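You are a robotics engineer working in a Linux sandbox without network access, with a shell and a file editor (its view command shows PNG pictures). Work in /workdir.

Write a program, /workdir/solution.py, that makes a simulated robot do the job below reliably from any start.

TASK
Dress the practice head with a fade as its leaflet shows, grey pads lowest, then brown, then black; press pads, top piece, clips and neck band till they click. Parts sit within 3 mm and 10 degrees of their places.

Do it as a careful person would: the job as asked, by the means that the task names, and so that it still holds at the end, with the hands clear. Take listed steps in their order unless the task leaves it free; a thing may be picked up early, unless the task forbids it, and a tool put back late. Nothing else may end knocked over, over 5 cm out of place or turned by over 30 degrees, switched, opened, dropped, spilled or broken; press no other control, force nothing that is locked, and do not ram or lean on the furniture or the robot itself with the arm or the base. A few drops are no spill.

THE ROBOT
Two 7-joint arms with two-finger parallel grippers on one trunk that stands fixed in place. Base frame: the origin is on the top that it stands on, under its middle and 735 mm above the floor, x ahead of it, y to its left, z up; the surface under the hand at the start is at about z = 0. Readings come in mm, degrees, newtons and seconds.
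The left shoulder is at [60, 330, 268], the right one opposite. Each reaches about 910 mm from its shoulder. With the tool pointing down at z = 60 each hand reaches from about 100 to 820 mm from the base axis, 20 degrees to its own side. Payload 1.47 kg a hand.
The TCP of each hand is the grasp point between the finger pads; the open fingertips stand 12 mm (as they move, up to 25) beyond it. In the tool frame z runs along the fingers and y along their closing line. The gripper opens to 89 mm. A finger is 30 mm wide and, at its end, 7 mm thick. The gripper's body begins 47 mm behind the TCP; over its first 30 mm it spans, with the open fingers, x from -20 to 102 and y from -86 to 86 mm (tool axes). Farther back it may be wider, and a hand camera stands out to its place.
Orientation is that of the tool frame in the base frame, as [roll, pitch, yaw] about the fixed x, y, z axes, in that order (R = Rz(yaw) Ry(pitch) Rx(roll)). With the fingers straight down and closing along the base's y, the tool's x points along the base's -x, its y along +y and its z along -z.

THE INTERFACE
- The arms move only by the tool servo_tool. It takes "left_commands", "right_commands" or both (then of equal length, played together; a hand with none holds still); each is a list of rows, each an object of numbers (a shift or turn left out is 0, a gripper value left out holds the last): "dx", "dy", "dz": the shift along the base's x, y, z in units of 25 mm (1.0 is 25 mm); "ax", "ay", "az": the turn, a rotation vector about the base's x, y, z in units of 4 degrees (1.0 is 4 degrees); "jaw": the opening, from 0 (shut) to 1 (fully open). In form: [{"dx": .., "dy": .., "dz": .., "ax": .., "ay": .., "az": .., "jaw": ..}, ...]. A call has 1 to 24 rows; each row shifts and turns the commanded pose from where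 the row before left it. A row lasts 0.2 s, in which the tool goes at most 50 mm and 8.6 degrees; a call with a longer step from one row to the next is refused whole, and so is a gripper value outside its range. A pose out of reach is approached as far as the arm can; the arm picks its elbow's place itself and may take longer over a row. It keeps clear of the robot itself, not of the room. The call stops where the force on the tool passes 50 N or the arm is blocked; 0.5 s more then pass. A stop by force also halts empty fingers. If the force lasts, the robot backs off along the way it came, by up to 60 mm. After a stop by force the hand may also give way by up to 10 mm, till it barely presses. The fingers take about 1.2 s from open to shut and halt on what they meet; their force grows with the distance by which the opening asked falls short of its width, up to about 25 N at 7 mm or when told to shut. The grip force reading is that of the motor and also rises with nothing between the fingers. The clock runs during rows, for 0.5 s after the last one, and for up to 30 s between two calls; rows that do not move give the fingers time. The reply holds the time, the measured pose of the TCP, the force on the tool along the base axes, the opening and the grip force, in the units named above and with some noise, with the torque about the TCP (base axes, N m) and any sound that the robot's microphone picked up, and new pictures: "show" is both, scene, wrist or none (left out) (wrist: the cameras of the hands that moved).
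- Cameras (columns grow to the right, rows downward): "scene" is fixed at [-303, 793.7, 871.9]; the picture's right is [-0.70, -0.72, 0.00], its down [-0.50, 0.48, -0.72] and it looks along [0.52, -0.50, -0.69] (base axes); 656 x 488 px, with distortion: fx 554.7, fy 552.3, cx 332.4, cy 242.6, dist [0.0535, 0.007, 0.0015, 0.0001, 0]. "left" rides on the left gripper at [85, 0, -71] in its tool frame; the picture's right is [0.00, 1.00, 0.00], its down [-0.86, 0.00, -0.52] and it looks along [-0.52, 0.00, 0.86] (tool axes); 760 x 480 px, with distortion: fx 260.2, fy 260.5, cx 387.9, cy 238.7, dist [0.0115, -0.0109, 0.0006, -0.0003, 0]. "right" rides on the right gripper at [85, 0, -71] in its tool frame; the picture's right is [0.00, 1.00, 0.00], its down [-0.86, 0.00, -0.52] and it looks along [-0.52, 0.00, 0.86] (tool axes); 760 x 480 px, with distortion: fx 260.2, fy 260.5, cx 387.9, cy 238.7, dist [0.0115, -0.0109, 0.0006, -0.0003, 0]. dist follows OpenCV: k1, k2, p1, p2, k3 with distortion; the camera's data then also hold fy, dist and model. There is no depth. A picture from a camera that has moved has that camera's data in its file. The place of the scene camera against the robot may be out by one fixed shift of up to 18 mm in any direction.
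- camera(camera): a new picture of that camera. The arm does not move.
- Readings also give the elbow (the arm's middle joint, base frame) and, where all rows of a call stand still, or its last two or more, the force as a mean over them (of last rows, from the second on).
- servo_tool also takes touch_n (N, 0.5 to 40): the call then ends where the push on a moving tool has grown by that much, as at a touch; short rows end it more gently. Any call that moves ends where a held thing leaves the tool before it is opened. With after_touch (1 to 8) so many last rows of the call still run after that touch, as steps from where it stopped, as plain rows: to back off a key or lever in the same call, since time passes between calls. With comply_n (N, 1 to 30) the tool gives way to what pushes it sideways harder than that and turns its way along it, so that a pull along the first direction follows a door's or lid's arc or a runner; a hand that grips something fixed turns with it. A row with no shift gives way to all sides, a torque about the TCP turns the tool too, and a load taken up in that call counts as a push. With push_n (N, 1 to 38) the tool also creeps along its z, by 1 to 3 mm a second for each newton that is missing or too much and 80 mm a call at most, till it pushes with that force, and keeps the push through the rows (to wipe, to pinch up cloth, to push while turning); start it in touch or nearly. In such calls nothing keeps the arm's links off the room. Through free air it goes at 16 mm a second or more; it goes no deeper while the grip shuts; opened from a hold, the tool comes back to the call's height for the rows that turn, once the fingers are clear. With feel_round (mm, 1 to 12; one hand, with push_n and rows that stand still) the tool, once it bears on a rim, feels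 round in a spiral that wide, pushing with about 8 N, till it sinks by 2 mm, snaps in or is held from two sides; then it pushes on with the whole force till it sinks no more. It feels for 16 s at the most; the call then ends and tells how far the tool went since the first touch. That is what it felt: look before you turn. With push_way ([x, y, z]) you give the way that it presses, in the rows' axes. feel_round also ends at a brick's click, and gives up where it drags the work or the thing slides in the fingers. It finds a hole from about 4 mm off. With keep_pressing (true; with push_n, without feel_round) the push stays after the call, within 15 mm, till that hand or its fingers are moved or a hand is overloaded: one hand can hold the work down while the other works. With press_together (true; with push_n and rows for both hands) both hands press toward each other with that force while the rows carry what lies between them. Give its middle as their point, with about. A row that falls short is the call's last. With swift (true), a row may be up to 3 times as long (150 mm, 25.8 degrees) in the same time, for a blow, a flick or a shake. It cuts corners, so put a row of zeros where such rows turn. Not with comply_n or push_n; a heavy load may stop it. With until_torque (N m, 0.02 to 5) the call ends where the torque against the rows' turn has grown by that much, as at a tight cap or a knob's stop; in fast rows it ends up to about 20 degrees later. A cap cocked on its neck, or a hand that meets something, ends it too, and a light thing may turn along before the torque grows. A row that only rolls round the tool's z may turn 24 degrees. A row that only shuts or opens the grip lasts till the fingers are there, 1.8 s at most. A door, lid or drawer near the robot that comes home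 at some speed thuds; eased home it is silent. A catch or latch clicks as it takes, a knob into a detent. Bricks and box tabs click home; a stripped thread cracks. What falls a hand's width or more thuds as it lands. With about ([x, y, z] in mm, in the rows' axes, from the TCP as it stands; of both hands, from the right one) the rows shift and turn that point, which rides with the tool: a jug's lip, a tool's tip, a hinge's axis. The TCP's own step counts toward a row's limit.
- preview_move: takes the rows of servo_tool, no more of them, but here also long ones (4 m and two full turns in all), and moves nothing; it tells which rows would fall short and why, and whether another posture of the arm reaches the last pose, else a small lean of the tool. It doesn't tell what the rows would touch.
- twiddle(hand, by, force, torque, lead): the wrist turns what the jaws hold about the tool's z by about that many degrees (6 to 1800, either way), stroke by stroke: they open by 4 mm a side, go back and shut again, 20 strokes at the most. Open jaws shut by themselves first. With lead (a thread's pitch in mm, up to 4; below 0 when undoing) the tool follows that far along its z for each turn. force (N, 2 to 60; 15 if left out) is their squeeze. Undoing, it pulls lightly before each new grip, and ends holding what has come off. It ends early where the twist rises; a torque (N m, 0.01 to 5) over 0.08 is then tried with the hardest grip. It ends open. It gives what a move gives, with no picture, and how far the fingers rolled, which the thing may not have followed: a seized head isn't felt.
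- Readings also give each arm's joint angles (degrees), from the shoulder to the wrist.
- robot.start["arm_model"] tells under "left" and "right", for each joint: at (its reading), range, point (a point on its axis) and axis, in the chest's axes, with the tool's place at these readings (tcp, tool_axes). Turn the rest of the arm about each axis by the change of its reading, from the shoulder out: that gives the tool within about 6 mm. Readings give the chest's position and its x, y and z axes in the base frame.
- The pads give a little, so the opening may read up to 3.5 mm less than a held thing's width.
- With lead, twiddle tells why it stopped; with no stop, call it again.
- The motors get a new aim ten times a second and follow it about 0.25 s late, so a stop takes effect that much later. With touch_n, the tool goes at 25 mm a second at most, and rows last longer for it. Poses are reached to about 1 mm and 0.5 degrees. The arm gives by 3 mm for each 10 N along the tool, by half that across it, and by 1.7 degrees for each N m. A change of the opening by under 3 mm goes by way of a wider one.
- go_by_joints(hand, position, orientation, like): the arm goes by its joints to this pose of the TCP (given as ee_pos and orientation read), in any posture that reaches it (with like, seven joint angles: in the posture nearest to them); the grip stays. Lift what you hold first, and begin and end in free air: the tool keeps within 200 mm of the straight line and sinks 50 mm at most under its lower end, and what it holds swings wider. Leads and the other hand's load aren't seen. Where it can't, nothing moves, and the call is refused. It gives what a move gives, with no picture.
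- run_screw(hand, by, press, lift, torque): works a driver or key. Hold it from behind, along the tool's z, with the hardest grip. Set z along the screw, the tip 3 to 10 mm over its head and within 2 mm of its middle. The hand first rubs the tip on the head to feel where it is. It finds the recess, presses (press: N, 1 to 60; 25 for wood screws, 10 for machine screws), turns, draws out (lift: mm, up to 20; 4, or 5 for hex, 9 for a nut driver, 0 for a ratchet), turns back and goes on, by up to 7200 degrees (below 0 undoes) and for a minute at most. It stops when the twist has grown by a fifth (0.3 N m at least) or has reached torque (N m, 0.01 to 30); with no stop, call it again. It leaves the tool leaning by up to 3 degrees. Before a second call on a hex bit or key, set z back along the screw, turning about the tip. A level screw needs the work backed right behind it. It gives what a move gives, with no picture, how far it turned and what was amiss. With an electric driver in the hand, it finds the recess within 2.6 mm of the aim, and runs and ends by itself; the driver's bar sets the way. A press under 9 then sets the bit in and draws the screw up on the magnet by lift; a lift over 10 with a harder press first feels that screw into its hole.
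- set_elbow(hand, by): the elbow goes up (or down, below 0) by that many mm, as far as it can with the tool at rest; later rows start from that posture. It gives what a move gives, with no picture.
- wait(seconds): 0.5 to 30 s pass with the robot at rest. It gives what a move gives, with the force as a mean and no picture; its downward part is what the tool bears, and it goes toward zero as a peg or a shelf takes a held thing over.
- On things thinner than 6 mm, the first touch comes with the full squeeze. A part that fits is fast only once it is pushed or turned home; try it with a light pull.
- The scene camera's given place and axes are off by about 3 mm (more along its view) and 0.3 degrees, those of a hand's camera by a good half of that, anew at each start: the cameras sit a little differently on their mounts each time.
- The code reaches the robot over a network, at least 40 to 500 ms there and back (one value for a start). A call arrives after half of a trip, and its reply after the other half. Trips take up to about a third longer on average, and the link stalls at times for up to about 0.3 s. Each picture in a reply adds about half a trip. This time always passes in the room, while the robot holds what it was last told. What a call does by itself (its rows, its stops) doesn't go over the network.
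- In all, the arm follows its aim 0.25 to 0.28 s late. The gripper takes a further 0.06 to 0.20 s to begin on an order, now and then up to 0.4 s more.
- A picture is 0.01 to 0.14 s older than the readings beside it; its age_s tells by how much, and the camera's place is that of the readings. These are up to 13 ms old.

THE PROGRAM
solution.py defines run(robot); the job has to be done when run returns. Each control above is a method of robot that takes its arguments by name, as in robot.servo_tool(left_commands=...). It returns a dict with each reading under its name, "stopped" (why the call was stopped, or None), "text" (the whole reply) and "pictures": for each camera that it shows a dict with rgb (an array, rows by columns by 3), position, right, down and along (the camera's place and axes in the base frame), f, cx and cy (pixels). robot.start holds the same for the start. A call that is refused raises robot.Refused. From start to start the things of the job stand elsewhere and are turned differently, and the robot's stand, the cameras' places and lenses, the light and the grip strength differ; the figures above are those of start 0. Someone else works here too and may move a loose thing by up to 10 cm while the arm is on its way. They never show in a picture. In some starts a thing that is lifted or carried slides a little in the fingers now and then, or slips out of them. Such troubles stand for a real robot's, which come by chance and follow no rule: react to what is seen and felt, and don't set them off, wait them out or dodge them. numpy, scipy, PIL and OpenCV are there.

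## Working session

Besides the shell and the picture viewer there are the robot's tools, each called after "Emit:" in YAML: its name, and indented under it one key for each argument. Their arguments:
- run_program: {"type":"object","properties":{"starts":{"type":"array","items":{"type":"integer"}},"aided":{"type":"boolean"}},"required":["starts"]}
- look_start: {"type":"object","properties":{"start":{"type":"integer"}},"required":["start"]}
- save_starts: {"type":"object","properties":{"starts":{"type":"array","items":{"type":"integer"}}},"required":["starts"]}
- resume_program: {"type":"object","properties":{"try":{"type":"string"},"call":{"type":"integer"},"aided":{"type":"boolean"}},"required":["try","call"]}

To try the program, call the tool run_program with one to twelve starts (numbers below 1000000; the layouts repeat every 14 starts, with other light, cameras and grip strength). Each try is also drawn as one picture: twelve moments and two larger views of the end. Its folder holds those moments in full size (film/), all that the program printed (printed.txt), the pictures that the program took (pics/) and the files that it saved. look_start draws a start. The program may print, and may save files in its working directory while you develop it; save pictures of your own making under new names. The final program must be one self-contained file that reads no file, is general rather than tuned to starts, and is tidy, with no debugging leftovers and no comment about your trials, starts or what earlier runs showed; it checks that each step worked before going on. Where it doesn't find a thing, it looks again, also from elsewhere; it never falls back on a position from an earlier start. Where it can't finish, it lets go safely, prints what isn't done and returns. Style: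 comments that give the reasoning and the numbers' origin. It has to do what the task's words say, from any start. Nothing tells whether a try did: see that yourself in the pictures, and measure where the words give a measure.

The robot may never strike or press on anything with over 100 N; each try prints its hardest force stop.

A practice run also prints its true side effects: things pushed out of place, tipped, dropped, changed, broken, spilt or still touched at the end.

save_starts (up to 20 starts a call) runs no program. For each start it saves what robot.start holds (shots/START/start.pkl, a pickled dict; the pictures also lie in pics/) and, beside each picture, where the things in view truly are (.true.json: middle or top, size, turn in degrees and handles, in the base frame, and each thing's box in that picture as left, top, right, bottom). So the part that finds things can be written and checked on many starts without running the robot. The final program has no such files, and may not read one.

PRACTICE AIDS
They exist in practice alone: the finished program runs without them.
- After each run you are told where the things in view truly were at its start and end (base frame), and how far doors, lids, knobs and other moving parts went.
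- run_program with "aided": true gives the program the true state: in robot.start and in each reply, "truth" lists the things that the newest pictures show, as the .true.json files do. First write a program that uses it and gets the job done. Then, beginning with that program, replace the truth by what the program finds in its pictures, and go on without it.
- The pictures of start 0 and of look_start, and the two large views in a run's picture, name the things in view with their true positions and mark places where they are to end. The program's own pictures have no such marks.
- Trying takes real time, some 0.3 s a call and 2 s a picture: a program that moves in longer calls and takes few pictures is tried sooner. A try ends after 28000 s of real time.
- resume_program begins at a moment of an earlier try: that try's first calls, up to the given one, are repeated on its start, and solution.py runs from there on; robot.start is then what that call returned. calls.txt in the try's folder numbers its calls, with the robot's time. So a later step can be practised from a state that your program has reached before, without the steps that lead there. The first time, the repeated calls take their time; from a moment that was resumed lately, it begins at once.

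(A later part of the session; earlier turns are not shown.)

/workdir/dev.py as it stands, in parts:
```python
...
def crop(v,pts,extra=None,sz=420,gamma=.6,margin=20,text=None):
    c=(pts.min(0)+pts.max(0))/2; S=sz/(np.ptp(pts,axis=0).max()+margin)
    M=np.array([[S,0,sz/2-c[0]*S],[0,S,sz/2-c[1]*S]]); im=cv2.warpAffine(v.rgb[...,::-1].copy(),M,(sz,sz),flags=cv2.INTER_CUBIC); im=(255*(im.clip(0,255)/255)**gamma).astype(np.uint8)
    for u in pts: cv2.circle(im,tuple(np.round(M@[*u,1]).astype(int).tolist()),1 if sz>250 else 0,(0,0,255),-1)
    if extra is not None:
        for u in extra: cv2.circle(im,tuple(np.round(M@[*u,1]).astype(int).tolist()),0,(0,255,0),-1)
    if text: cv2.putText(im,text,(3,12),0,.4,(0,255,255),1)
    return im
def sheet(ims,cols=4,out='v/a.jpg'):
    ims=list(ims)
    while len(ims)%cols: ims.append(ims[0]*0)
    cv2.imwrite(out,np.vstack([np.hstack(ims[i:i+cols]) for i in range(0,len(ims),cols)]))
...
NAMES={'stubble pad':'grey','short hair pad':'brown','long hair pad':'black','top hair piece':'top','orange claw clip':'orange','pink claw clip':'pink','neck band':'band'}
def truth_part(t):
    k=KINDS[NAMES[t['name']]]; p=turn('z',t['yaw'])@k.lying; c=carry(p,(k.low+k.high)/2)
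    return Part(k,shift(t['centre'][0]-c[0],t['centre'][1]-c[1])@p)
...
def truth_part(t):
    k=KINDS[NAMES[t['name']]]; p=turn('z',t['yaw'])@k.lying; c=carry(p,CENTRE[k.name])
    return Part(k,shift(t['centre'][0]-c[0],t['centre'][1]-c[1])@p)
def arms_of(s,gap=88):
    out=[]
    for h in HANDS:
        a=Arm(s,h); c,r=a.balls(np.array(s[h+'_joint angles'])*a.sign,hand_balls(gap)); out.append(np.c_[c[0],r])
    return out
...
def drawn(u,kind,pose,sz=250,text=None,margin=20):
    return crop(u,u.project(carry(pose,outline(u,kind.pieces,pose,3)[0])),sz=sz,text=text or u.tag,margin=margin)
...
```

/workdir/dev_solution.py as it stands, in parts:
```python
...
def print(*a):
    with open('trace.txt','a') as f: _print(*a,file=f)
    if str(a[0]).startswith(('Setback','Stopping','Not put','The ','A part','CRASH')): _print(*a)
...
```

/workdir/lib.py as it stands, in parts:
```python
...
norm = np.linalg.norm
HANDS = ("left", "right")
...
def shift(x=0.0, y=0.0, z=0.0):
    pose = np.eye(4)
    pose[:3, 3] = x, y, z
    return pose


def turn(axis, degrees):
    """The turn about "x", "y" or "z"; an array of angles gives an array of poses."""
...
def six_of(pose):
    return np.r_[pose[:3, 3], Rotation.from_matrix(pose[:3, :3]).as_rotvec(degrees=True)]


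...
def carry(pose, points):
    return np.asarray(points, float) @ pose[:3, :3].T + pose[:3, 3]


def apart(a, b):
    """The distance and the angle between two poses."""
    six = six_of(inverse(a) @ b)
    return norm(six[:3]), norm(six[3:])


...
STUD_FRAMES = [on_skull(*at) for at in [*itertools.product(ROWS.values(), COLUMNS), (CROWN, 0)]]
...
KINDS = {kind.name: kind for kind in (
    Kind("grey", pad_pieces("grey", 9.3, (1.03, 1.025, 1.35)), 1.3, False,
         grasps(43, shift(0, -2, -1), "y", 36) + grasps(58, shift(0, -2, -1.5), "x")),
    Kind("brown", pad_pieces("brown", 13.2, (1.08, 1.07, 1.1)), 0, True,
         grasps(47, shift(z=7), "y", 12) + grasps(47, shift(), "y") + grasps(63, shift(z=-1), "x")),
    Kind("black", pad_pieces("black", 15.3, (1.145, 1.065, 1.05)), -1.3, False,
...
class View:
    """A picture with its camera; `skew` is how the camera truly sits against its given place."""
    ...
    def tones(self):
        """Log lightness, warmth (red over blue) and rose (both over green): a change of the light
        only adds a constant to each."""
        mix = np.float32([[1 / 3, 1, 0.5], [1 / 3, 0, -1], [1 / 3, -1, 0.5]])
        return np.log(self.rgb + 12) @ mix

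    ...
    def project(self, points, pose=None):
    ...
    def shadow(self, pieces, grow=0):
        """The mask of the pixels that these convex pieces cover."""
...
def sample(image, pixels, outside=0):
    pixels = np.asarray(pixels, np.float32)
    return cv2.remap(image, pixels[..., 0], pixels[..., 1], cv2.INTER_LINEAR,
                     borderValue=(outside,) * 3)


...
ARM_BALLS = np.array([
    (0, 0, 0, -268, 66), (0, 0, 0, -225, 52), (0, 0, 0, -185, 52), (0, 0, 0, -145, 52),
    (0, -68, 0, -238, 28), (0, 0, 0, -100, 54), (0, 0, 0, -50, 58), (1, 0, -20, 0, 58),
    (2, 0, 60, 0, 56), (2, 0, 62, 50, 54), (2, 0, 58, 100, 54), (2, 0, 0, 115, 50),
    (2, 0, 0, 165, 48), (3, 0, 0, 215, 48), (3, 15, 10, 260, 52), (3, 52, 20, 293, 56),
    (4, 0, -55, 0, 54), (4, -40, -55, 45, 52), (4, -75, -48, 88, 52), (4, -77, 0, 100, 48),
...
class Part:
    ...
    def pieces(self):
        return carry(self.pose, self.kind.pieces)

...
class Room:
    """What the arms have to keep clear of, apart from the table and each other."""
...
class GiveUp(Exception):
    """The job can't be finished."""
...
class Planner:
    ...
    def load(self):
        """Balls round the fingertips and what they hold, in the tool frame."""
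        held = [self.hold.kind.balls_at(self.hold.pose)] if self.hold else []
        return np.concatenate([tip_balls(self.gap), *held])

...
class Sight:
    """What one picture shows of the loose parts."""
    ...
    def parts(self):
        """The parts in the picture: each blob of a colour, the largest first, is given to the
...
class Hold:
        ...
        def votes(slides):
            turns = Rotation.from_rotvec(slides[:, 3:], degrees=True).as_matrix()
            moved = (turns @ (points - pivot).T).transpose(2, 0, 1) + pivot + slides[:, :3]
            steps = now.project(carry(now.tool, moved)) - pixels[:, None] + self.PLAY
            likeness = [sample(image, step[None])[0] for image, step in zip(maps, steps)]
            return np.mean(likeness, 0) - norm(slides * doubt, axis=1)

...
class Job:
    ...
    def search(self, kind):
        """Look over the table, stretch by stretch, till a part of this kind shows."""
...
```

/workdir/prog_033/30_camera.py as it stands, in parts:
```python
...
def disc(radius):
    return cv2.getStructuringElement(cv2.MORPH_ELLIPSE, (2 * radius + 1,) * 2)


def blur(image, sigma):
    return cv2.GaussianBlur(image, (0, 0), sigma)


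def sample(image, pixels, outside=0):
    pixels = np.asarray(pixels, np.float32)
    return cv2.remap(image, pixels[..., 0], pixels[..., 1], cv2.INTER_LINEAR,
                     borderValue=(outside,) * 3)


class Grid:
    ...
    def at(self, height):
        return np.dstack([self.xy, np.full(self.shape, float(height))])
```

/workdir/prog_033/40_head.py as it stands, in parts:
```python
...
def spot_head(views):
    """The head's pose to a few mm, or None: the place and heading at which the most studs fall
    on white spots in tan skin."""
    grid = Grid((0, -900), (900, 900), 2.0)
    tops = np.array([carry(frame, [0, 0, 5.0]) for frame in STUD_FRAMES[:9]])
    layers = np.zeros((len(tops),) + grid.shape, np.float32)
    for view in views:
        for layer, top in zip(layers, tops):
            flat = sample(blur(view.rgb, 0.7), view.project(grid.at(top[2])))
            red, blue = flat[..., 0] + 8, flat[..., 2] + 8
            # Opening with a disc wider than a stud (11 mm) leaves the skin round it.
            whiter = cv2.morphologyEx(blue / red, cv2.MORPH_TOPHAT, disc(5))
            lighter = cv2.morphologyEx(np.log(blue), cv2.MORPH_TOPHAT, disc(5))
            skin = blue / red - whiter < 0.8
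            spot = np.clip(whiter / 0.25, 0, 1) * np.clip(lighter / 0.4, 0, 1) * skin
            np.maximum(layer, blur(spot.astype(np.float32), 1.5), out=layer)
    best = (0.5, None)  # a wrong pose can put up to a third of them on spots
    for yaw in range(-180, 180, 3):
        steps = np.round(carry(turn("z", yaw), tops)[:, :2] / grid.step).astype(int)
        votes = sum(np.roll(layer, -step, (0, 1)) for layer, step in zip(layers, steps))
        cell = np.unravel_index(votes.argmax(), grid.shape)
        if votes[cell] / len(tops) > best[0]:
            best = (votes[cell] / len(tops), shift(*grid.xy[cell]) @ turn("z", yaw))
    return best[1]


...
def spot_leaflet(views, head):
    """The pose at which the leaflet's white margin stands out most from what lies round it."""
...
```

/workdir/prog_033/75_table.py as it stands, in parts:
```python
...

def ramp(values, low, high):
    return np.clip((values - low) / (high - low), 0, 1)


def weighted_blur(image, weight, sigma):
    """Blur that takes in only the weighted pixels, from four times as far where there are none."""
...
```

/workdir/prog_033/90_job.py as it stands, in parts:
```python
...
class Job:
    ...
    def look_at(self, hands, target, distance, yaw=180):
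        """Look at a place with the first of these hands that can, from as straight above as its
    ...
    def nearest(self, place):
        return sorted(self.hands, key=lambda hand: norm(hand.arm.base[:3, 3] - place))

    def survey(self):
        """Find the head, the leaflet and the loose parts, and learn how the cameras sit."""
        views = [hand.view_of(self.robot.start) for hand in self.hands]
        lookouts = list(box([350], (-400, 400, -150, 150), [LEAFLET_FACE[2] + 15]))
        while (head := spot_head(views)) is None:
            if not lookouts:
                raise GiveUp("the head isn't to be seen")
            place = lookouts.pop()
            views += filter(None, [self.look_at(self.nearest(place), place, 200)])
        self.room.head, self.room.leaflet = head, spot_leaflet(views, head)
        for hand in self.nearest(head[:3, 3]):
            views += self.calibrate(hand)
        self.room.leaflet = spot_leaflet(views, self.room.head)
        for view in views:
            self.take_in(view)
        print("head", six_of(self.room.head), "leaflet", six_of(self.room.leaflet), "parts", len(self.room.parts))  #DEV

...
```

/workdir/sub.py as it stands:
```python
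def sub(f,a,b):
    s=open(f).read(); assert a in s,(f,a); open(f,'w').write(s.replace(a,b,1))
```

Emit:
save_starts:
  starts: [1040,1041,1042,1043,1044,1045,1046,1047,1048,1049,1050,1051,1052,1053,1054,1055,1056,1057,1058,1059]

```text
shots/1040: start.pkl, pics/000_scene.true.json, pics/000_right.true.json, pics/000_left.true.json
shots/1041: start.pkl, pics/000_scene.true.json, pics/000_right.true.json, pics/000_left.true.json
shots/1042: start.pkl, pics/000_scene.true.json, pics/000_right.true.json, pics/000_left.true.json
shots/1043: start.pkl, pics/000_scene.true.json, pics/000_right.true.json, pics/000_left.true.json
shots/1044: start.pkl, pics/000_scene.true.json, pics/000_right.true.json, pics/000_left.true.json
shots/1045: start.pkl, pics/000_scene.true.json, pics/000_right.true.json, pics/000_left.true.json
shots/1046: start.pkl, pics/000_scene.true.json, pics/000_right.true.json, pics/000_left.true.json
shots/1047: start.pkl, pics/000_scene.true.json, pics/000_right.true.json, pics/000_left.true.json
shots/1048: start.pkl, pics/000_scene.true.json, pics/000_right.true.json, pics/000_left.true.json
shots/1049: start.pkl, pics/000_scene.true.json, pics/000_right.true.json, pics/000_left.true.json
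shots/1050: start.pkl, pics/000_scene.true.json, pics/000_right.true.json, pics/000_left.true.json
shots/1051: start.pkl, pics/000_scene.true.json, pics/000_right.true.json, pics/000_left.true.json
shots/1052: start.pkl, pics/000_scene.true.json, pics/000_right.true.json, pics/000_left.true.json
shots/1053: start.pkl, pics/000_scene.true.json, pics/000_right.true.json, pics/000_left.true.json
shots/1054: start.pkl, pics/000_scene.true.json, pics/000_right.true.json, pics/000_left.true.json
shots/1055: start.pkl, pics/000_scene.true.json, pics/000_right.true.json, pics/000_left.true.json
shots/1056: start.pkl, pics/000_scene.true.json, pics/000_right.true.json, pics/000_left.true.json
shots/1057: start.pkl, pics/000_scene.true.json, pics/000_right.true.json, pics/000_left.true.json
shots/1058: start.pkl, pics/000_scene.true.json, pics/000_right.true.json, pics/000_left.true.json
shots/1059: start.pkl, pics/000_scene.true.json, pics/000_right.true.json, pics/000_left.true.json
```

Emit:
save_starts:
  starts: [1060,1061,1062,1063,1064,1065,1066,1067,1068,1069,1070,1071,1072,1073,1074,1075,1076,1077,1078,1079]

```text
shots/1060: start.pkl, pics/000_scene.true.json, pics/000_right.true.json, pics/000_left.true.json
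shots/1061: start.pkl, pics/000_scene.true.json, pics/000_right.true.json, pics/000_left.true.json
shots/1062: start.pkl, pics/000_scene.true.json, pics/000_right.true.json, pics/000_left.true.json
shots/1063: start.pkl, pics/000_scene.true.json, pics/000_right.true.json, pics/000_left.true.json
shots/1064: start.pkl, pics/000_scene.true.json, pics/000_right.true.json, pics/000_left.true.json
shots/1065: start.pkl, pics/000_scene.true.json, pics/000_right.true.json, pics/000_left.true.json
shots/1066: start.pkl, pics/000_scene.true.json, pics/000_right.true.json, pics/000_left.true.json
shots/1067: start.pkl, pics/000_scene.true.json, pics/000_right.true.json, pics/000_left.true.json
shots/1068: start.pkl, pics/000_scene.true.json, pics/000_right.true.json, pics/000_left.true.json
shots/1069: start.pkl, pics/000_scene.true.json, pics/000_right.true.json, pics/000_left.true.json
shots/1070: start.pkl, pics/000_scene.true.json, pics/000_right.true.json, pics/000_left.true.json
shots/1071: start.pkl, pics/000_scene.true.json, pics/000_right.true.json, pics/000_left.true.json
shots/1072: start.pkl, pics/000_scene.true.json, pics/000_right.true.json, pics/000_left.true.json
shots/1073: start.pkl, pics/000_scene.true.json, pics/000_right.true.json, pics/000_left.true.json
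shots/1074: start.pkl, pics/000_scene.true.json, pics/000_right.true.json, pics/000_left.true.json
shots/1075: start.pkl, pics/000_scene.true.json, pics/000_right.true.json, pics/000_left.true.json
shots/1076: start.pkl, pics/000_scene.true.json, pics/000_right.true.json, pics/000_left.true.json
shots/1077: start.pkl, pics/000_scene.true.json, pics/000_right.true.json, pics/000_left.true.json
shots/1078: start.pkl, pics/000_scene.true.json, pics/000_right.true.json, pics/000_left.true.json
shots/1079: start.pkl, pics/000_scene.true.json, pics/000_right.true.json, pics/000_left.true.json
```

```bash
cd /workdir; ls runs/034_start89/pics/*.png | sed 's/.*\///;s/.png//' | tr '\n' ' ' | cut -c1-1500; cat runs/034_start89/pics/$(ls runs/034_start89/pics | grep json | sed -n 20p); ls runs/*/pics/000_left.png | wc -l
```

```text
000_left 000_right 000_scene 005_right 008_right 010_right 013_right 019_left 022_left 024_left 033_right 039_right 043_right 047_right 050_right 074_left 079_left 082_left 088_left 092_left 105_right 112_left 118_left 125_left 135_left 144_right 150_right 155_right 160_right 164_right 170_right 174_right 181_left 188_right 194_left 198_left 203_right 206_right 211_right 215_left 218_left 223_left 229_right 233_right 239_right 243_right 247_right 250_right 256_right 265_right 270_right 273_right 277_right 282_right 289_left 295_right 300_left 303_left 308_right 312_right 315_right 320_right 324_right 329_right 333_right 337_right 343_left 350_right 356_left 360_left 368_right 371_right 374_right 379_left 382_left 386_left 394_right 409_right 414_right 417_right 421_right 425_right 429_right 434_right 439_right 446_left 452_right 459_left 462_left 467_right 470_right 473_right 479_right 485_right 490_right 493_right 496_right 501_right 508_right 512_right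 516_right 520_right 524_right 530_right 536_right 540_right 544_right 548_right 551_right 555_right 559_right 564_right 568_right 572_right 576_right 583_left 589_right 597_left 601_left 607_right 610_right 614_right 619_left 622_left 627_left 634_right 638_right 643_right 647_right 651_right 655_right 659_right 667_left 673_right 679_left 683_left 690_right 693_right 697_right 701_left 704_left 708_left 714_right 718_right 722_right 725_right 
{"position": [228.1, -68.0, 262.0], "right": [0.6645, -0.0086, 0.7473], "down": [-0.3964, -0.8518, 0.3426], "along": [0.6336, -0.5238, -0.5694], "f": 260.2, "cx": 387.9, "cy": 238.7, "fy": 260.5, "dist": [0.0115, -0.0109, 0.0006, -0.0003, 0], "model": "radial", "age_s": 0.125}136
```

View /workdir/runs/034_start89/film.png

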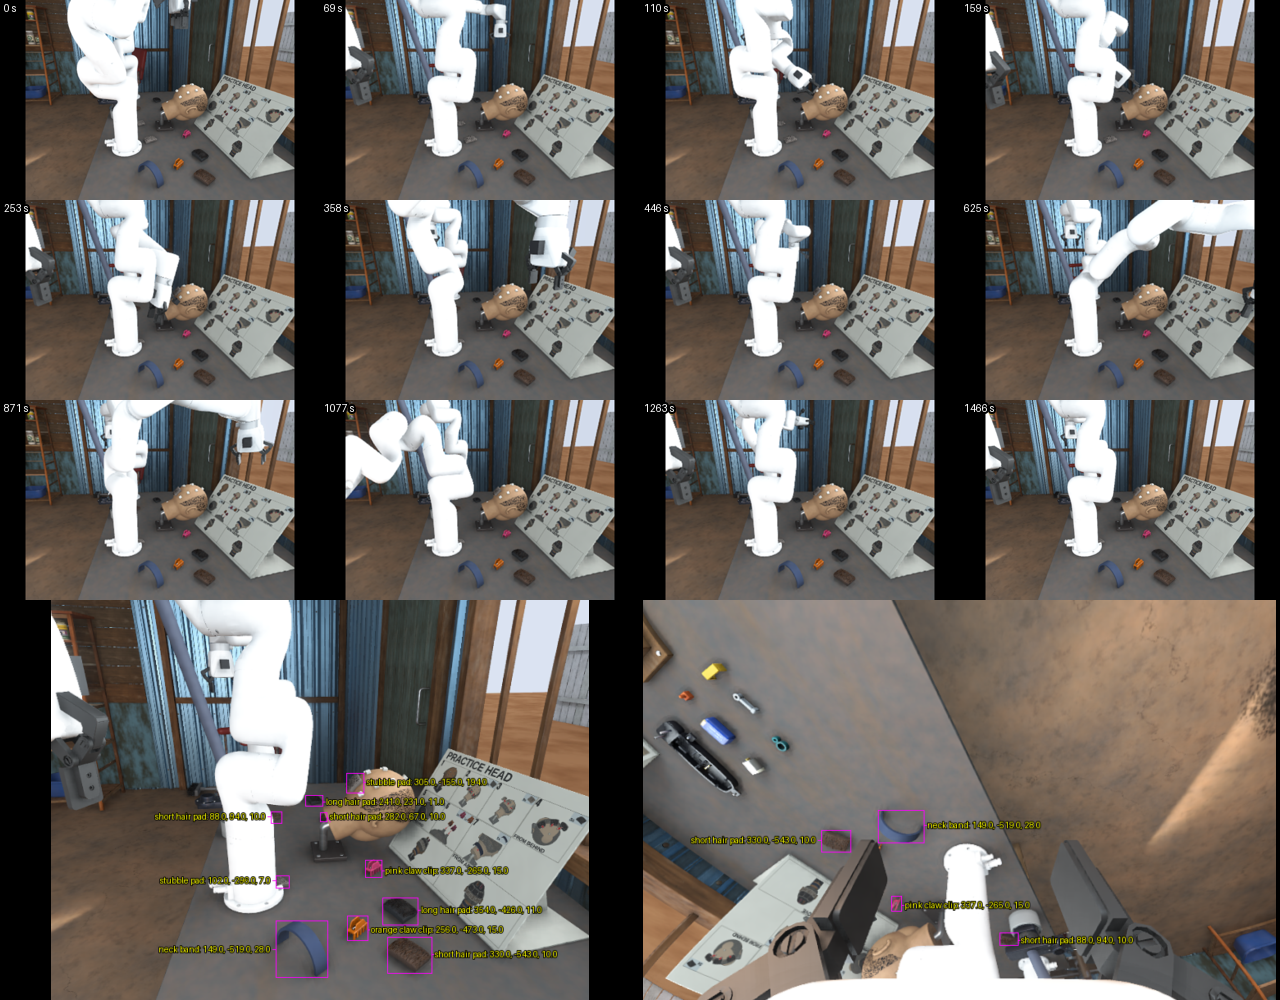

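```bash
cd /workdir && cat >> dev.py <<'E'
import json,os
def pics(run,only=''):
    out={}
    for f in sorted(glob.glob(f'/workdir/runs/{run}/pics/*.png')):
        n=os.path.basename(f)[:-4]
        if 'scene' in n or not re.search(only,n): continue
        P=json.load(open(f[:-3]+'json')); P['rgb']=cv2.imread(f)[...,::-1].copy(); v=View(P,gap=88); v.tag=n; v.P=P; out[n]=v
    return out
E
cat > t_a.py <<'E'
from dev import *
V=pics('034_start89'); ims=[]
for n,v in V.items():
    p=v.project([[160,-283,7],[102,-296,7]]); d=norm(v.place-[130,-290,0])
    if (p>10).all() and (p<[750,400]).all() and d<480 and int(n[:3])<260:
        ims.append(crop(v,p,sz=250,margin=140*260/d,text=n+' %d'%d,gamma=.9))
sheet(ims[:18],6)
E
python3 t_a.py; sed -n 95,150p runs/034_start89/calls.txt | tr '\n' ';'
```

```text
95 226.1 s camera;96 238.9 s servo_tool;97 240.4 s go_by_joints;98 241.4 s go_by_joints;99 242.5 s go_by_joints;100 243.9 s servo_tool;101 244.0 s camera;102 247.6 s servo_tool;103 249.1 s servo_tool;104 250.7 s servo_tool;105 252.7 s servo_tool;106 265.6 s go_by_joints;107 266.8 s go_by_joints;108 269.2 s go_by_joints;109 269.2 s camera;110 275.6 s go_by_joints;111 278.0 s go_by_joints;112 279.5 s go_by_joints;113 282.0 s go_by_joints;114 285.3 s go_by_joints;115 287.8 s go_by_joints;116 288.6 s servo_tool;117 288.6 s camera;118 293.1 s go_by_joints;119 294.8 s go_by_joints;120 297.5 s go_by_joints;121 298.3 s servo_tool;122 298.3 s camera;123 304.4 s go_by_joints;124 305.9 s go_by_joints;125 307.7 s go_by_joints;126 308.5 s servo_tool;127 308.6 s camera;128 316.4 s go_by_joints;129 319.8 s go_by_joints;130 320.5 s servo_tool;131 320.6 s camera;132 327.0 s go_by_joints;133 330.5 s go_by_joints;134 331.2 s servo_tool;135 331.3 s camera;136 336.3 s go_by_joints;137 337.3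 s go_by_joints;138 341.4 s go_by_joints;139 342.2 s servo_tool;140 342.2 s camera;141 347.3 s go_by_joints;142 350.8 s go_by_joints;143 351.6 s servo_tool;144 351.7 s camera;145 358.4 s go_by_joints;146 361.1 s go_by_joints;147 363.9 s go_by_joints;148 366.7 s go_by_joints;149 368.1 s servo_tool;150 368.1 s camera;
```

View /workdir/v/a.jpg

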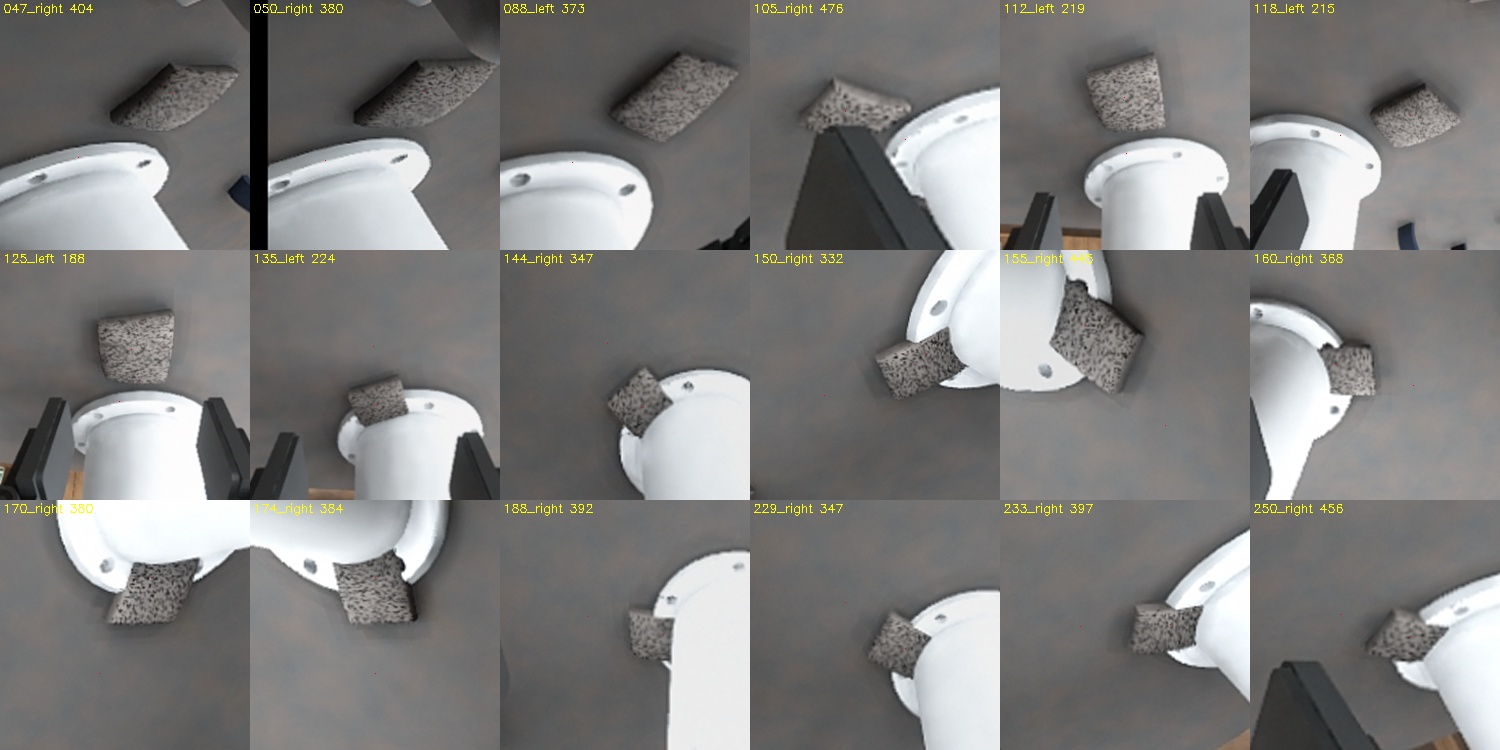

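```bash
cd /workdir && cat >> dev.py <<'E'
HEADS={0:(374.5,145),1:(374.5,445),2:(375,45),6:(375,45),13:(375,45),3:(375,-5),9:(375,-5),4:(325,-105),11:(325,-105),5:(375,-155),7:(375,-155),8:(375,-55),10:(375,-55),12:(375,-55)}
def all_starts():
    """number -> folder with 000 pics"""
    out={}
    for d in sorted(glob.glob('/workdir/runs/0[23]*_start*')):
        if os.path.exists(d+'/pics/000_left.png') and os.path.exists(d+'/pics/000_scene.png'): out[int(d.split('start')[1])]=d
    for d in glob.glob('/workdir/shots/*'): out[int(os.path.basename(d))]=d
    return dict(sorted(out.items()))
def pic(d,n):
    P=json.load(open(f'{d}/pics/{n}.json')); P['rgb']=cv2.imread(f'{d}/pics/{n}.png')[...,::-1].copy(); v=View(P,gap=88); v.tag=n; v.P=P; return v
E
cat > t_b.py <<'E'
from dev import *
R=[]
for k,d in all_starts().items():
    head=shift(*HEADS[k%14])
    for h in HANDS:
        v=pic(d,'000_'+h); w=v.tones[...,1]
        fr=[head@f for f in STUD_FRAMES[:9]]; fr=[f for f in fr if f[:3,2]@(v.place-f[:3,3])>.6*norm(v.place-f[:3,3])]
        if len(fr)<3: continue
        st=sample(v.tones,v.project(np.array([carry(f,[0,0,6]) for f in fr]))[None],np.nan)[0]
        sk=sample(v.tones,v.project(np.array([carry(f,[x,y,-3]) for f in fr for x in (-16,16) for y in (-16,16)]))[None],np.nan)[0]
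        if np.isfinite(st[:,0]).sum()<3: continue
        R.append([k,h=='right',np.median(v.tones[...,0]),np.median(w),np.median(v.tones[...,2]),*np.nanmedian(st,0)[:2],*np.nanmedian(sk,0)[:2]])
R=np.array(R); print(len(R))
D=np.c_[R[:,2:5],R[:,8],R[:,8]-R[:,3],R[:,8]-R[:,6],R[:,5]-R[:,7]]
print('light warm rose | skinwarm skin-med skin-stud lighter')
for p in (0,2,10,50,90,98,100): print(p,np.percentile(D,p,axis=0))
for c in range(7): print(c,R[np.argsort(D[:,c])[:4],0],R[np.argsort(-D[:,c])[:4],0])
print(D[R[:,0]==88])
E
python3 t_b.py
```

```text
330
light warm rose | skinwarm skin-med skin-stud lighter
0 [ 4.22 -0.24 -0.04  0.03  0.01  0.03 -0.09]
2 [ 4.31 -0.09 -0.03  0.18  0.17  0.19  0.14]
10 [ 4.41 -0.04 -0.02  0.31  0.33  0.32  0.21]
50 [ 4.6   0.05 -0.    0.41  0.38  0.41  0.37]
90 [4.84 0.12 0.02 0.5  0.4  0.47 0.56]
98 [4.97 0.15 0.02 0.54 0.41 0.49 0.68]
100 [5.08 0.25 0.04 0.6  0.42 0.59 0.82]
0 [  81.   72. 1068.   17.] [1001.   52. 1046.   76.]
1 [  88.   28. 1058.    6.] [  69.   79.    0. 1003.]
2 [   8.   52. 1021.   56.] [  80. 1026.   16. 1046.]
3 [1001.   85.   71.   88.] [  69.   55. 1056.   14.]
4 [  85. 1001. 1065.   71.] [1040.   25. 1077.   13.]
5 [1001.   85.   71. 1065.] [69. 30. 55.  0.]
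6 [1019. 1001. 1046.   52.] [1039.   51. 1039.   19.]
[[ 4.46 -0.04  0.01  0.35  0.39  0.37  0.55]
 [ 4.48 -0.24 -0.01  0.13  0.37  0.32  0.3 ]]
```

```bash
cd /workdir && python3 - <<'E'
from sub import sub
sub('prog/40_head.py','''        for layer, top in zip(layers, tops):
            flat = sample(blur(view.rgb, 0.7), view.project(grid.at(top[2])))
            red, blue = flat[..., 0] + 8, flat[..., 2] + 8
            # Opening with a disc wider than a stud (11 mm) leaves the skin round it.
            whiter = cv2.morphologyEx(blue / red, cv2.MORPH_TOPHAT, disc(5))
            lighter = cv2.morphologyEx(np.log(blue), cv2.MORPH_TOPHAT, disc(5))
            skin = blue / red - whiter < 0.8
            spot = np.clip(whiter / 0.25, 0, 1) * np.clip(lighter / 0.4, 0, 1) * skin
            np.maximum(layer, blur(spot.astype(np.float32), 1.5), out=layer)
''','''        # Skin is 0.38 warmer than the picture's median, whatever the camera's colour cast.
        tones = blur(view.tones - np.median(view.tones, (0, 1)), 0.7)
        for layer, top in zip(layers, tops):
            light, warm, _ = cv2.split(sample(tones, view.project(grid.at(top[2]))))
            # Opening with a disc wider than a stud (11 mm) leaves the skin round it.
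            whiter, lighter = (cv2.morphologyEx(flat, cv2.MORPH_TOPHAT, disc(5))
                               for flat in (-warm, light))
            spot = ramp(whiter, 0, 0.28) * ramp(lighter, 0, 0.25) * (warm + whiter > 0.18)
            np.maximum(layer, blur(spot, 1.5), out=layer)
''')
sub('prog/40_head.py','''        if votes[cell] / len(tops) > best[0]:
''','''        spot_head.log = getattr(spot_head, "log", []) + [(votes[cell] / 9, *grid.xy[cell], yaw)]  #DEV
        if votes[cell] / len(tops) > best[0]:
''')
sub('prog/75_table.py','''def ramp(values, low, high):
    return np.clip((values - low) / (high - low), 0, 1)


''','')
sub('prog/30_camera.py','''def sample(image''','''def ramp(values, low, high):
    return np.clip((values - low) / (high - low), 0, 1)


def sample(image''')
E
sh build.sh
cat > t_b.py <<'E'
from dev import *
import sys
cv2.setNumThreads(1)
R=[]
for k,d in list(all_starts().items())[int(sys.argv[1])::2]:
    V=[pic(d,'000_'+h) for h in HANDS]; spot_head.log=[]; h=spot_head(V); L=np.array(spot_head.log)
    good=(norm(L[:,1:3]-HEADS[k%14],axis=1)<25)&(abs(L[:,3])<25)
    b=L[L[:,0].argmax()]
    R.append([k,L[good,0].max() if good.any() else 0,L[~good,0].max(),norm(b[1:3]-HEADS[k%14]),b[3]])
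pickle.dump(R,open(f'/tmp/h{sys.argv[1]}.pkl','wb'))
E
cat > t_c.py <<'E'
from dev import *
R=np.array(pickle.load(open('/tmp/h0.pkl','rb'))+pickle.load(open('/tmp/h1.pkl','rb')))
print(len(R))
for p in (0,2,10,50,90,98,100): print(p,np.percentile(R[:,1:],p,axis=0))
print(R[np.argsort(R[:,1])[:8]]); print(R[np.argsort(-R[:,2])[:5]])
E
time (OMP_NUM_THREADS=1 python3 t_b.py 0 & OMP_NUM_THREADS=1 python3 t_b.py 1; wait); python3 t_c.py
```

```text
166
0 [  0.35   0.27   1.12 -12.  ]
2 [ 0.4   0.35  1.41 -3.  ]
10 [0.56 0.37 1.41 0.  ]
50 [0.71 0.41 1.41 0.  ]
90 [0.83 0.48 3.16 0.  ]
98 [0.87 0.52 5.18 2.1 ]
100 [ 0.89  0.56 85.07  6.  ]
[[  85.      0.35    0.27    3.04    3.  ]
 [1037.      0.36    0.37   85.07  -12.  ]
 [  29.      0.37    0.4    47.36    6.  ]
 [   1.      0.39    0.31    1.8     0.  ]
 [  71.      0.42    0.38    3.35    0.  ]
 [1001.      0.45    0.34    5.1    -3.  ]
 [  59.      0.47    0.36    1.41    3.  ]
 [1058.      0.48    0.4     3.16    3.  ]]
[[1002.      0.78    0.56    1.41    0.  ]
 [   4.      0.75    0.54    1.41    0.  ]
 [1034.      0.82    0.52    1.41    0.  ]
 [  62.      0.82    0.52    1.41    0.  ]
 [1039.      0.79    0.51    3.16    0.  ]]
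real	1m59.869s
user	3m23.606s
sys	0m24.146s
```

```bash
cd /workdir && python3 - <<'E'
from sub import sub
sub('prog/40_head.py','''    """The head's pose to a few mm, or None: the place and heading at which the most studs fall
    on white spots in tan skin."""''','''    """The largest share of the studs that can fall on white spots in tan skin, and the head's
    pose, to a few mm, at which they do."""''')
sub('prog/40_head.py','''    best = (0.5, None)  # a wrong pose can put up to a third of them on spots
''','''    best = (0.0, np.eye(4))
''')
sub('prog/90_job.py','''        while (head := spot_head(views)) is None:
            if not lookouts:
                raise GiveUp("the head isn't to be seen")
            place = lookouts.pop()
            views += filter(None, [self.look_at(self.nearest(place), place, 200)])
''','''        share, head = spot_head(views)
        # The studs form a grid, so a wrong pose can put up to half of them on spots.
        while share < 0.6 and lookouts:
            place = lookouts.pop(norm(lookouts - head[:3, 3], axis=1).argmin())
            views += filter(None, [self.look_at(self.nearest(place), place, 200)])
            share, head = spot_head(views)
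        if share < 0.4:
            raise GiveUp("the head isn't to be seen")
''')
E
sh build.sh
cat > t_b.py <<'E'
from dev import *
import sys
cv2.setNumThreads(1)
LF=pickle.load(open('leaflets.pkl','rb')); R=[]
ks=sorted(int(os.path.basename(d)) for d in glob.glob('shots/*'))
for k in ks[int(sys.argv[1])::2]:
    s=pickle.load(open(f'shots/{k}/start.pkl','rb')); room=Room(); room.head=shift(*HEADS[k%14]); room.leaflet=LF[k%14]; A=arms_of(s); V=[]
    for i,h in enumerate(HANDS):
        v=View(s['pictures'][h],gap=88); v.arms=np.r_[A[i][:len(ARM_BALLS)-5],A[1-i]]; V.append(v)
        truth=json.load(open(f'shots/{k}/pics/000_{h}.true.json')); truth=truth if isinstance(truth,list) else truth['things']
        S=Sight(v,room); P=S.parts()
        for t in truth:
            if t['name'] not in NAMES: continue
            tp=truth_part(t); m=v.shadow(tp.pieces)>0; up=v.place-tp.place
            if m.sum()<30: continue
            uv=v.project(tp.pieces.reshape(-1,3))
            if (uv<0).any() or (uv>[760,480]).any(): continue
            vis=(m&S.open).sum()/m.sum()
            near=[p for p in P if norm(p.place-tp.place)<25]
            R.append(dict(k=k,h=h,kind=tp.kind.name,vis=vis,cos=up[2]/norm(up),like=S.likeness[tp.kind.colour][m&S.open].mean() if vis else 0,got=[(p.kind.name,round(p.overlap,2)) for p in near],pose=tp.pose))
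    R.append(dict(k=k,kind='leaflet',e=apart(spot_leaflet(V,room.head),room.leaflet)))
pickle.dump(R,open(f'/tmp/p{sys.argv[1]}.pkl','wb'))
E
cat > t_c.py <<'E'
from dev import *
R=pickle.load(open('/tmp/p0.pkl','rb'))+pickle.load(open('/tmp/p1.pkl','rb'))
print([(r['k'],np.round(r['e'])) for r in R if r['kind']=='leaflet' and r['e'][0]>12])
for n in KINDS:
    Q=[r for r in R if r['kind']==n and r['vis']>.9 and r['cos']>.7]
    bad=[r for r in Q if [g[0] for g in r['got']]!=[n]]
    print(n,len(Q),np.percentile([r['like'] for r in Q],(0,2,10,50)),[(r['k'],r['h'],round(r['cos'],2),round(float(r['like']),2),r['got']) for r in bad])
E
python3 - <<'E'
from dev import *
V=list(pics('034_start88').values())
for n in (2,3,4,6): s,h=spot_head(V[:n]); print(s,six_of(h))
E
time (OMP_NUM_THREADS=1 python3 t_b.py 0 & OMP_NUM_THREADS=1 python3 t_b.py 1; wait); python3 t_c.py
```

```text
[(1004, array([13.,  2.])), (3, array([15.,  0.])), (5, array([14.,  0.])), (9, array([24.,  6.])), (13, array([32.,  2.])), (1003, array([26.,  6.])), (1007, array([28.,  2.])), (1013, array([14.,  0.])), (1017, array([24.,  6.])), (1021, array([32.,  2.])), (1027, array([13.,  0.])), (1031, array([24.,  6.])), (1035, array([28.,  0.])), (1041, array([13.,  0.])), (1045, array([23.,  6.])), (1049, array([28.,  2.])), (1055, array([16.,  2.])), (1059, array([18.,  4.])), (1063, array([28.,  0.])), (1073, array([24.,  6.])), (1077, array([34.,  2.]))]
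grey 322 [0.71 0.76 0.83 0.92] []
brown 252 [0.63 0.68 0.77 0.9 ] []
black 412 [0.58 0.76 0.86 0.96] []
top 135 [0.62 0.72 0.8  0.92] [(88, 'left', np.float64(0.88), 0.69, []), (1039, 'left', np.float64(0.85), 0.74, [])]
orange 103 [0.1  0.17 0.35 0.69] [(8, 'right', np.float64(0.82), 0.52, []), (10, 'left', np.float64(0.71), 0.35, []), (12, 'right', np.float64(0.84), 0.42, []), (1004, 'left', np.float64(0.77), 0.33, []), (1010, 'left', np.float64(0.78), 0.39, []), (1016, 'right', np.float64(0.83), 0.44, []), (1018, 'left', np.float64(0.7), 0.4, []), (1030, 'right', np.float64(0.75), 0.4, []), (1032, 'left', np.float64(0.74), 0.41, []), (1044, 'right', np.float64(0.79), 0.24, []), (1048, 'right', np.float64(0.87), 0.35, []), (1052, 'left', np.float64(0.81), 0.38, []), (1058, 'right', np.float64(0.78), 0.28, []), (1072, 'right', np.float64(0.83), 0.29, []), (9, 'left', np.float64(0.85), 0.17, []), (1003, 'left', np.float64(0.91), 0.1, []), (1017, 'left', np.float64(0.85), 0.16, []), (1023, 'left', np.float64(0.91), 0.29, []), (1031, 'left', np.float64(0.84), 0.32, []), (1045, 'left', np.float64(0.85), 0.36, []), (1051, 'left', np.float64(0.9), 0.46, []), (1059, 'left', np.float64(0.85), 0.2, [])]
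pink 79 [0.55 0.61 0.73 0.83] []
band 79 [0.76 0.76 0.8  0.85] []Traceback (most recent call last):
  File "<stdin>", line 3, in <module>
ValueError: too many values to unpack (expected 2)

real	7m4.631s
user	13m48.295s
sys	0m1.983s
```

```bash
cd /workdir && python3 - <<'E'
from sub import sub
sub('prog/40_head.py','''            best = (votes[cell] / len(tops), shift(*grid.xy[cell]) @ turn("z", yaw))
    return best[1]
''','''            best = (votes[cell] / len(tops), shift(*grid.xy[cell]) @ turn("z", yaw))
    return best
''')
E
sh build.sh; python3 - <<'E'
from dev import *
V=list(pics('034_start88').values())
for n in (2,3,4,6): s,h=spot_head(V[:n]); print(s,six_of(h))
R=pickle.load(open('/tmp/p0.pkl','rb'))+pickle.load(open('/tmp/p1.pkl','rb')); LF=pickle.load(open('leaflets.pkl','rb')); ims=[]
for k,h,n in [(88,'left','top'),(1039,'left','top'),(1003,'left','orange'),(1023,'left','orange'),(1051,'left','orange'),(1072,'right','orange'),(1048,'right','orange'),(1058,'right','orange'),(1004,'left','orange')]:
    r=[r for r in R if r['k']==k and r['kind']==n and r['h']==h][0]
    s=pickle.load(open(f'shots/{k}/start.pkl','rb')); room=Room(); room.head=shift(*HEADS[k%14]); room.leaflet=LF[k%14]; A=arms_of(s); i=HANDS.index(h)
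    v=View(s['pictures'][h],gap=88); v.arms=np.r_[A[i][:len(ARM_BALLS)-5],A[1-i]]; S=Sight(v,room); K=KINDS[n]
    ims.append(drawn(v,K,r['pose'],text=f'{k}{h}')); v.rgb=np.dstack([S.likeness[K.colour]*255,S.hair*120,S.likeness['pink']*255]).astype(np.float32); ims.append(drawn(v,K,r['pose'],text=' '))
sheet(ims,6)
E
```

```text
0.71617675 [ 326. -104.    0.    0.    0.    0.]
0.71651906 [ 326. -104.    0.    0.    0.    0.]
0.71651906 [ 326. -104.    0.    0.    0.    0.]
0.8831291 [ 326. -104.    0.    0.    0.    0.]
```

View /workdir/v/a.jpg

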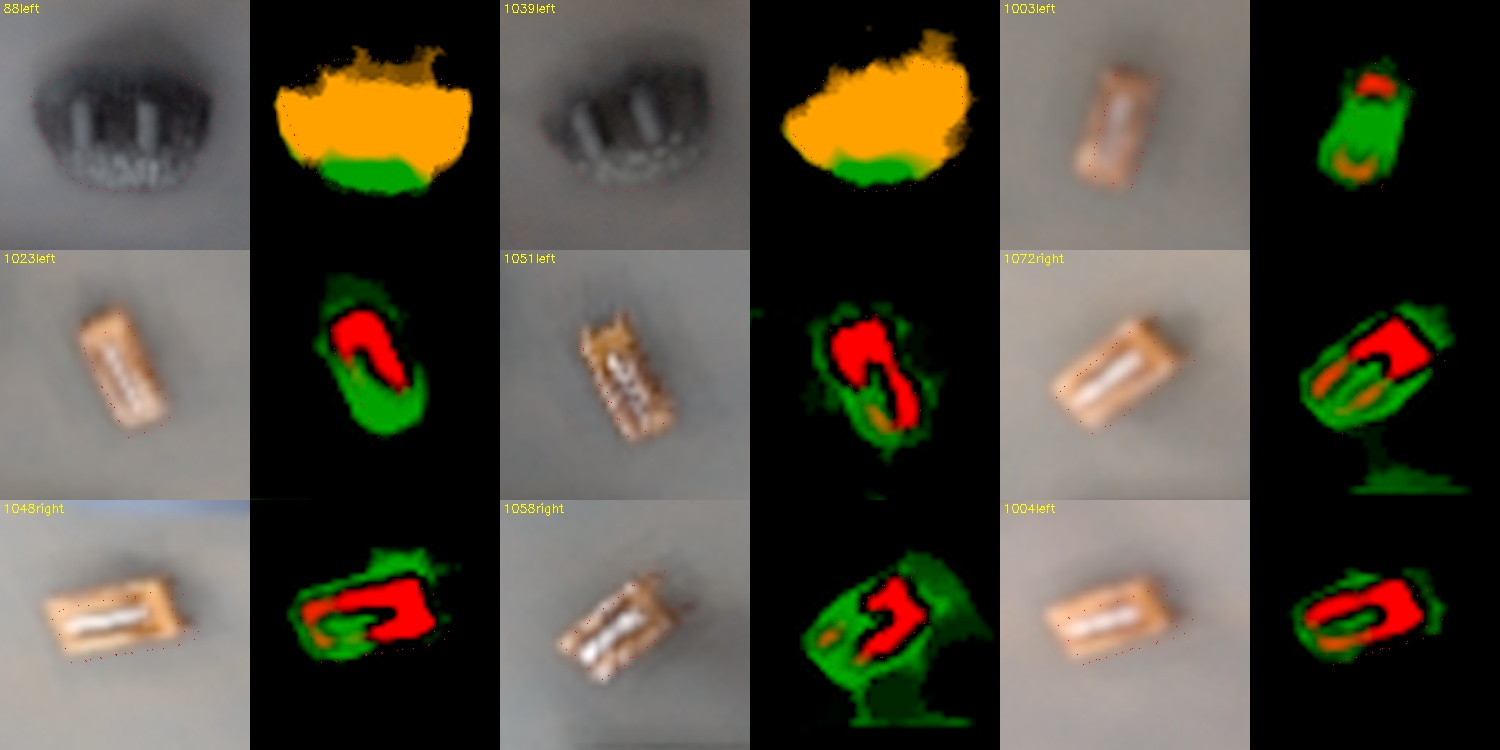

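```bash
cd /workdir && cat > t_a.py <<'E'
from dev import *
import sys
V=pics(sys.argv[1]); ims=[]
for n,v in V.items():
    if int(sys.argv[2])<=int(n[:3])<=int(sys.argv[3]):
        im=cv2.resize((255*(v.rgb[20:420,188:588,::-1]/255)**.8).astype(np.uint8),(220,220),interpolation=cv2.INTER_AREA); cv2.putText(im,n+' %d,%d,%d'%tuple(v.tool[:3,3]),(3,12),0,.4,(0,255,255),1); ims.append(im)
print(len(ims)); sheet(ims[:42],7)
E
python3 t_a.py 034_start81 25 260
```

```text
35
```

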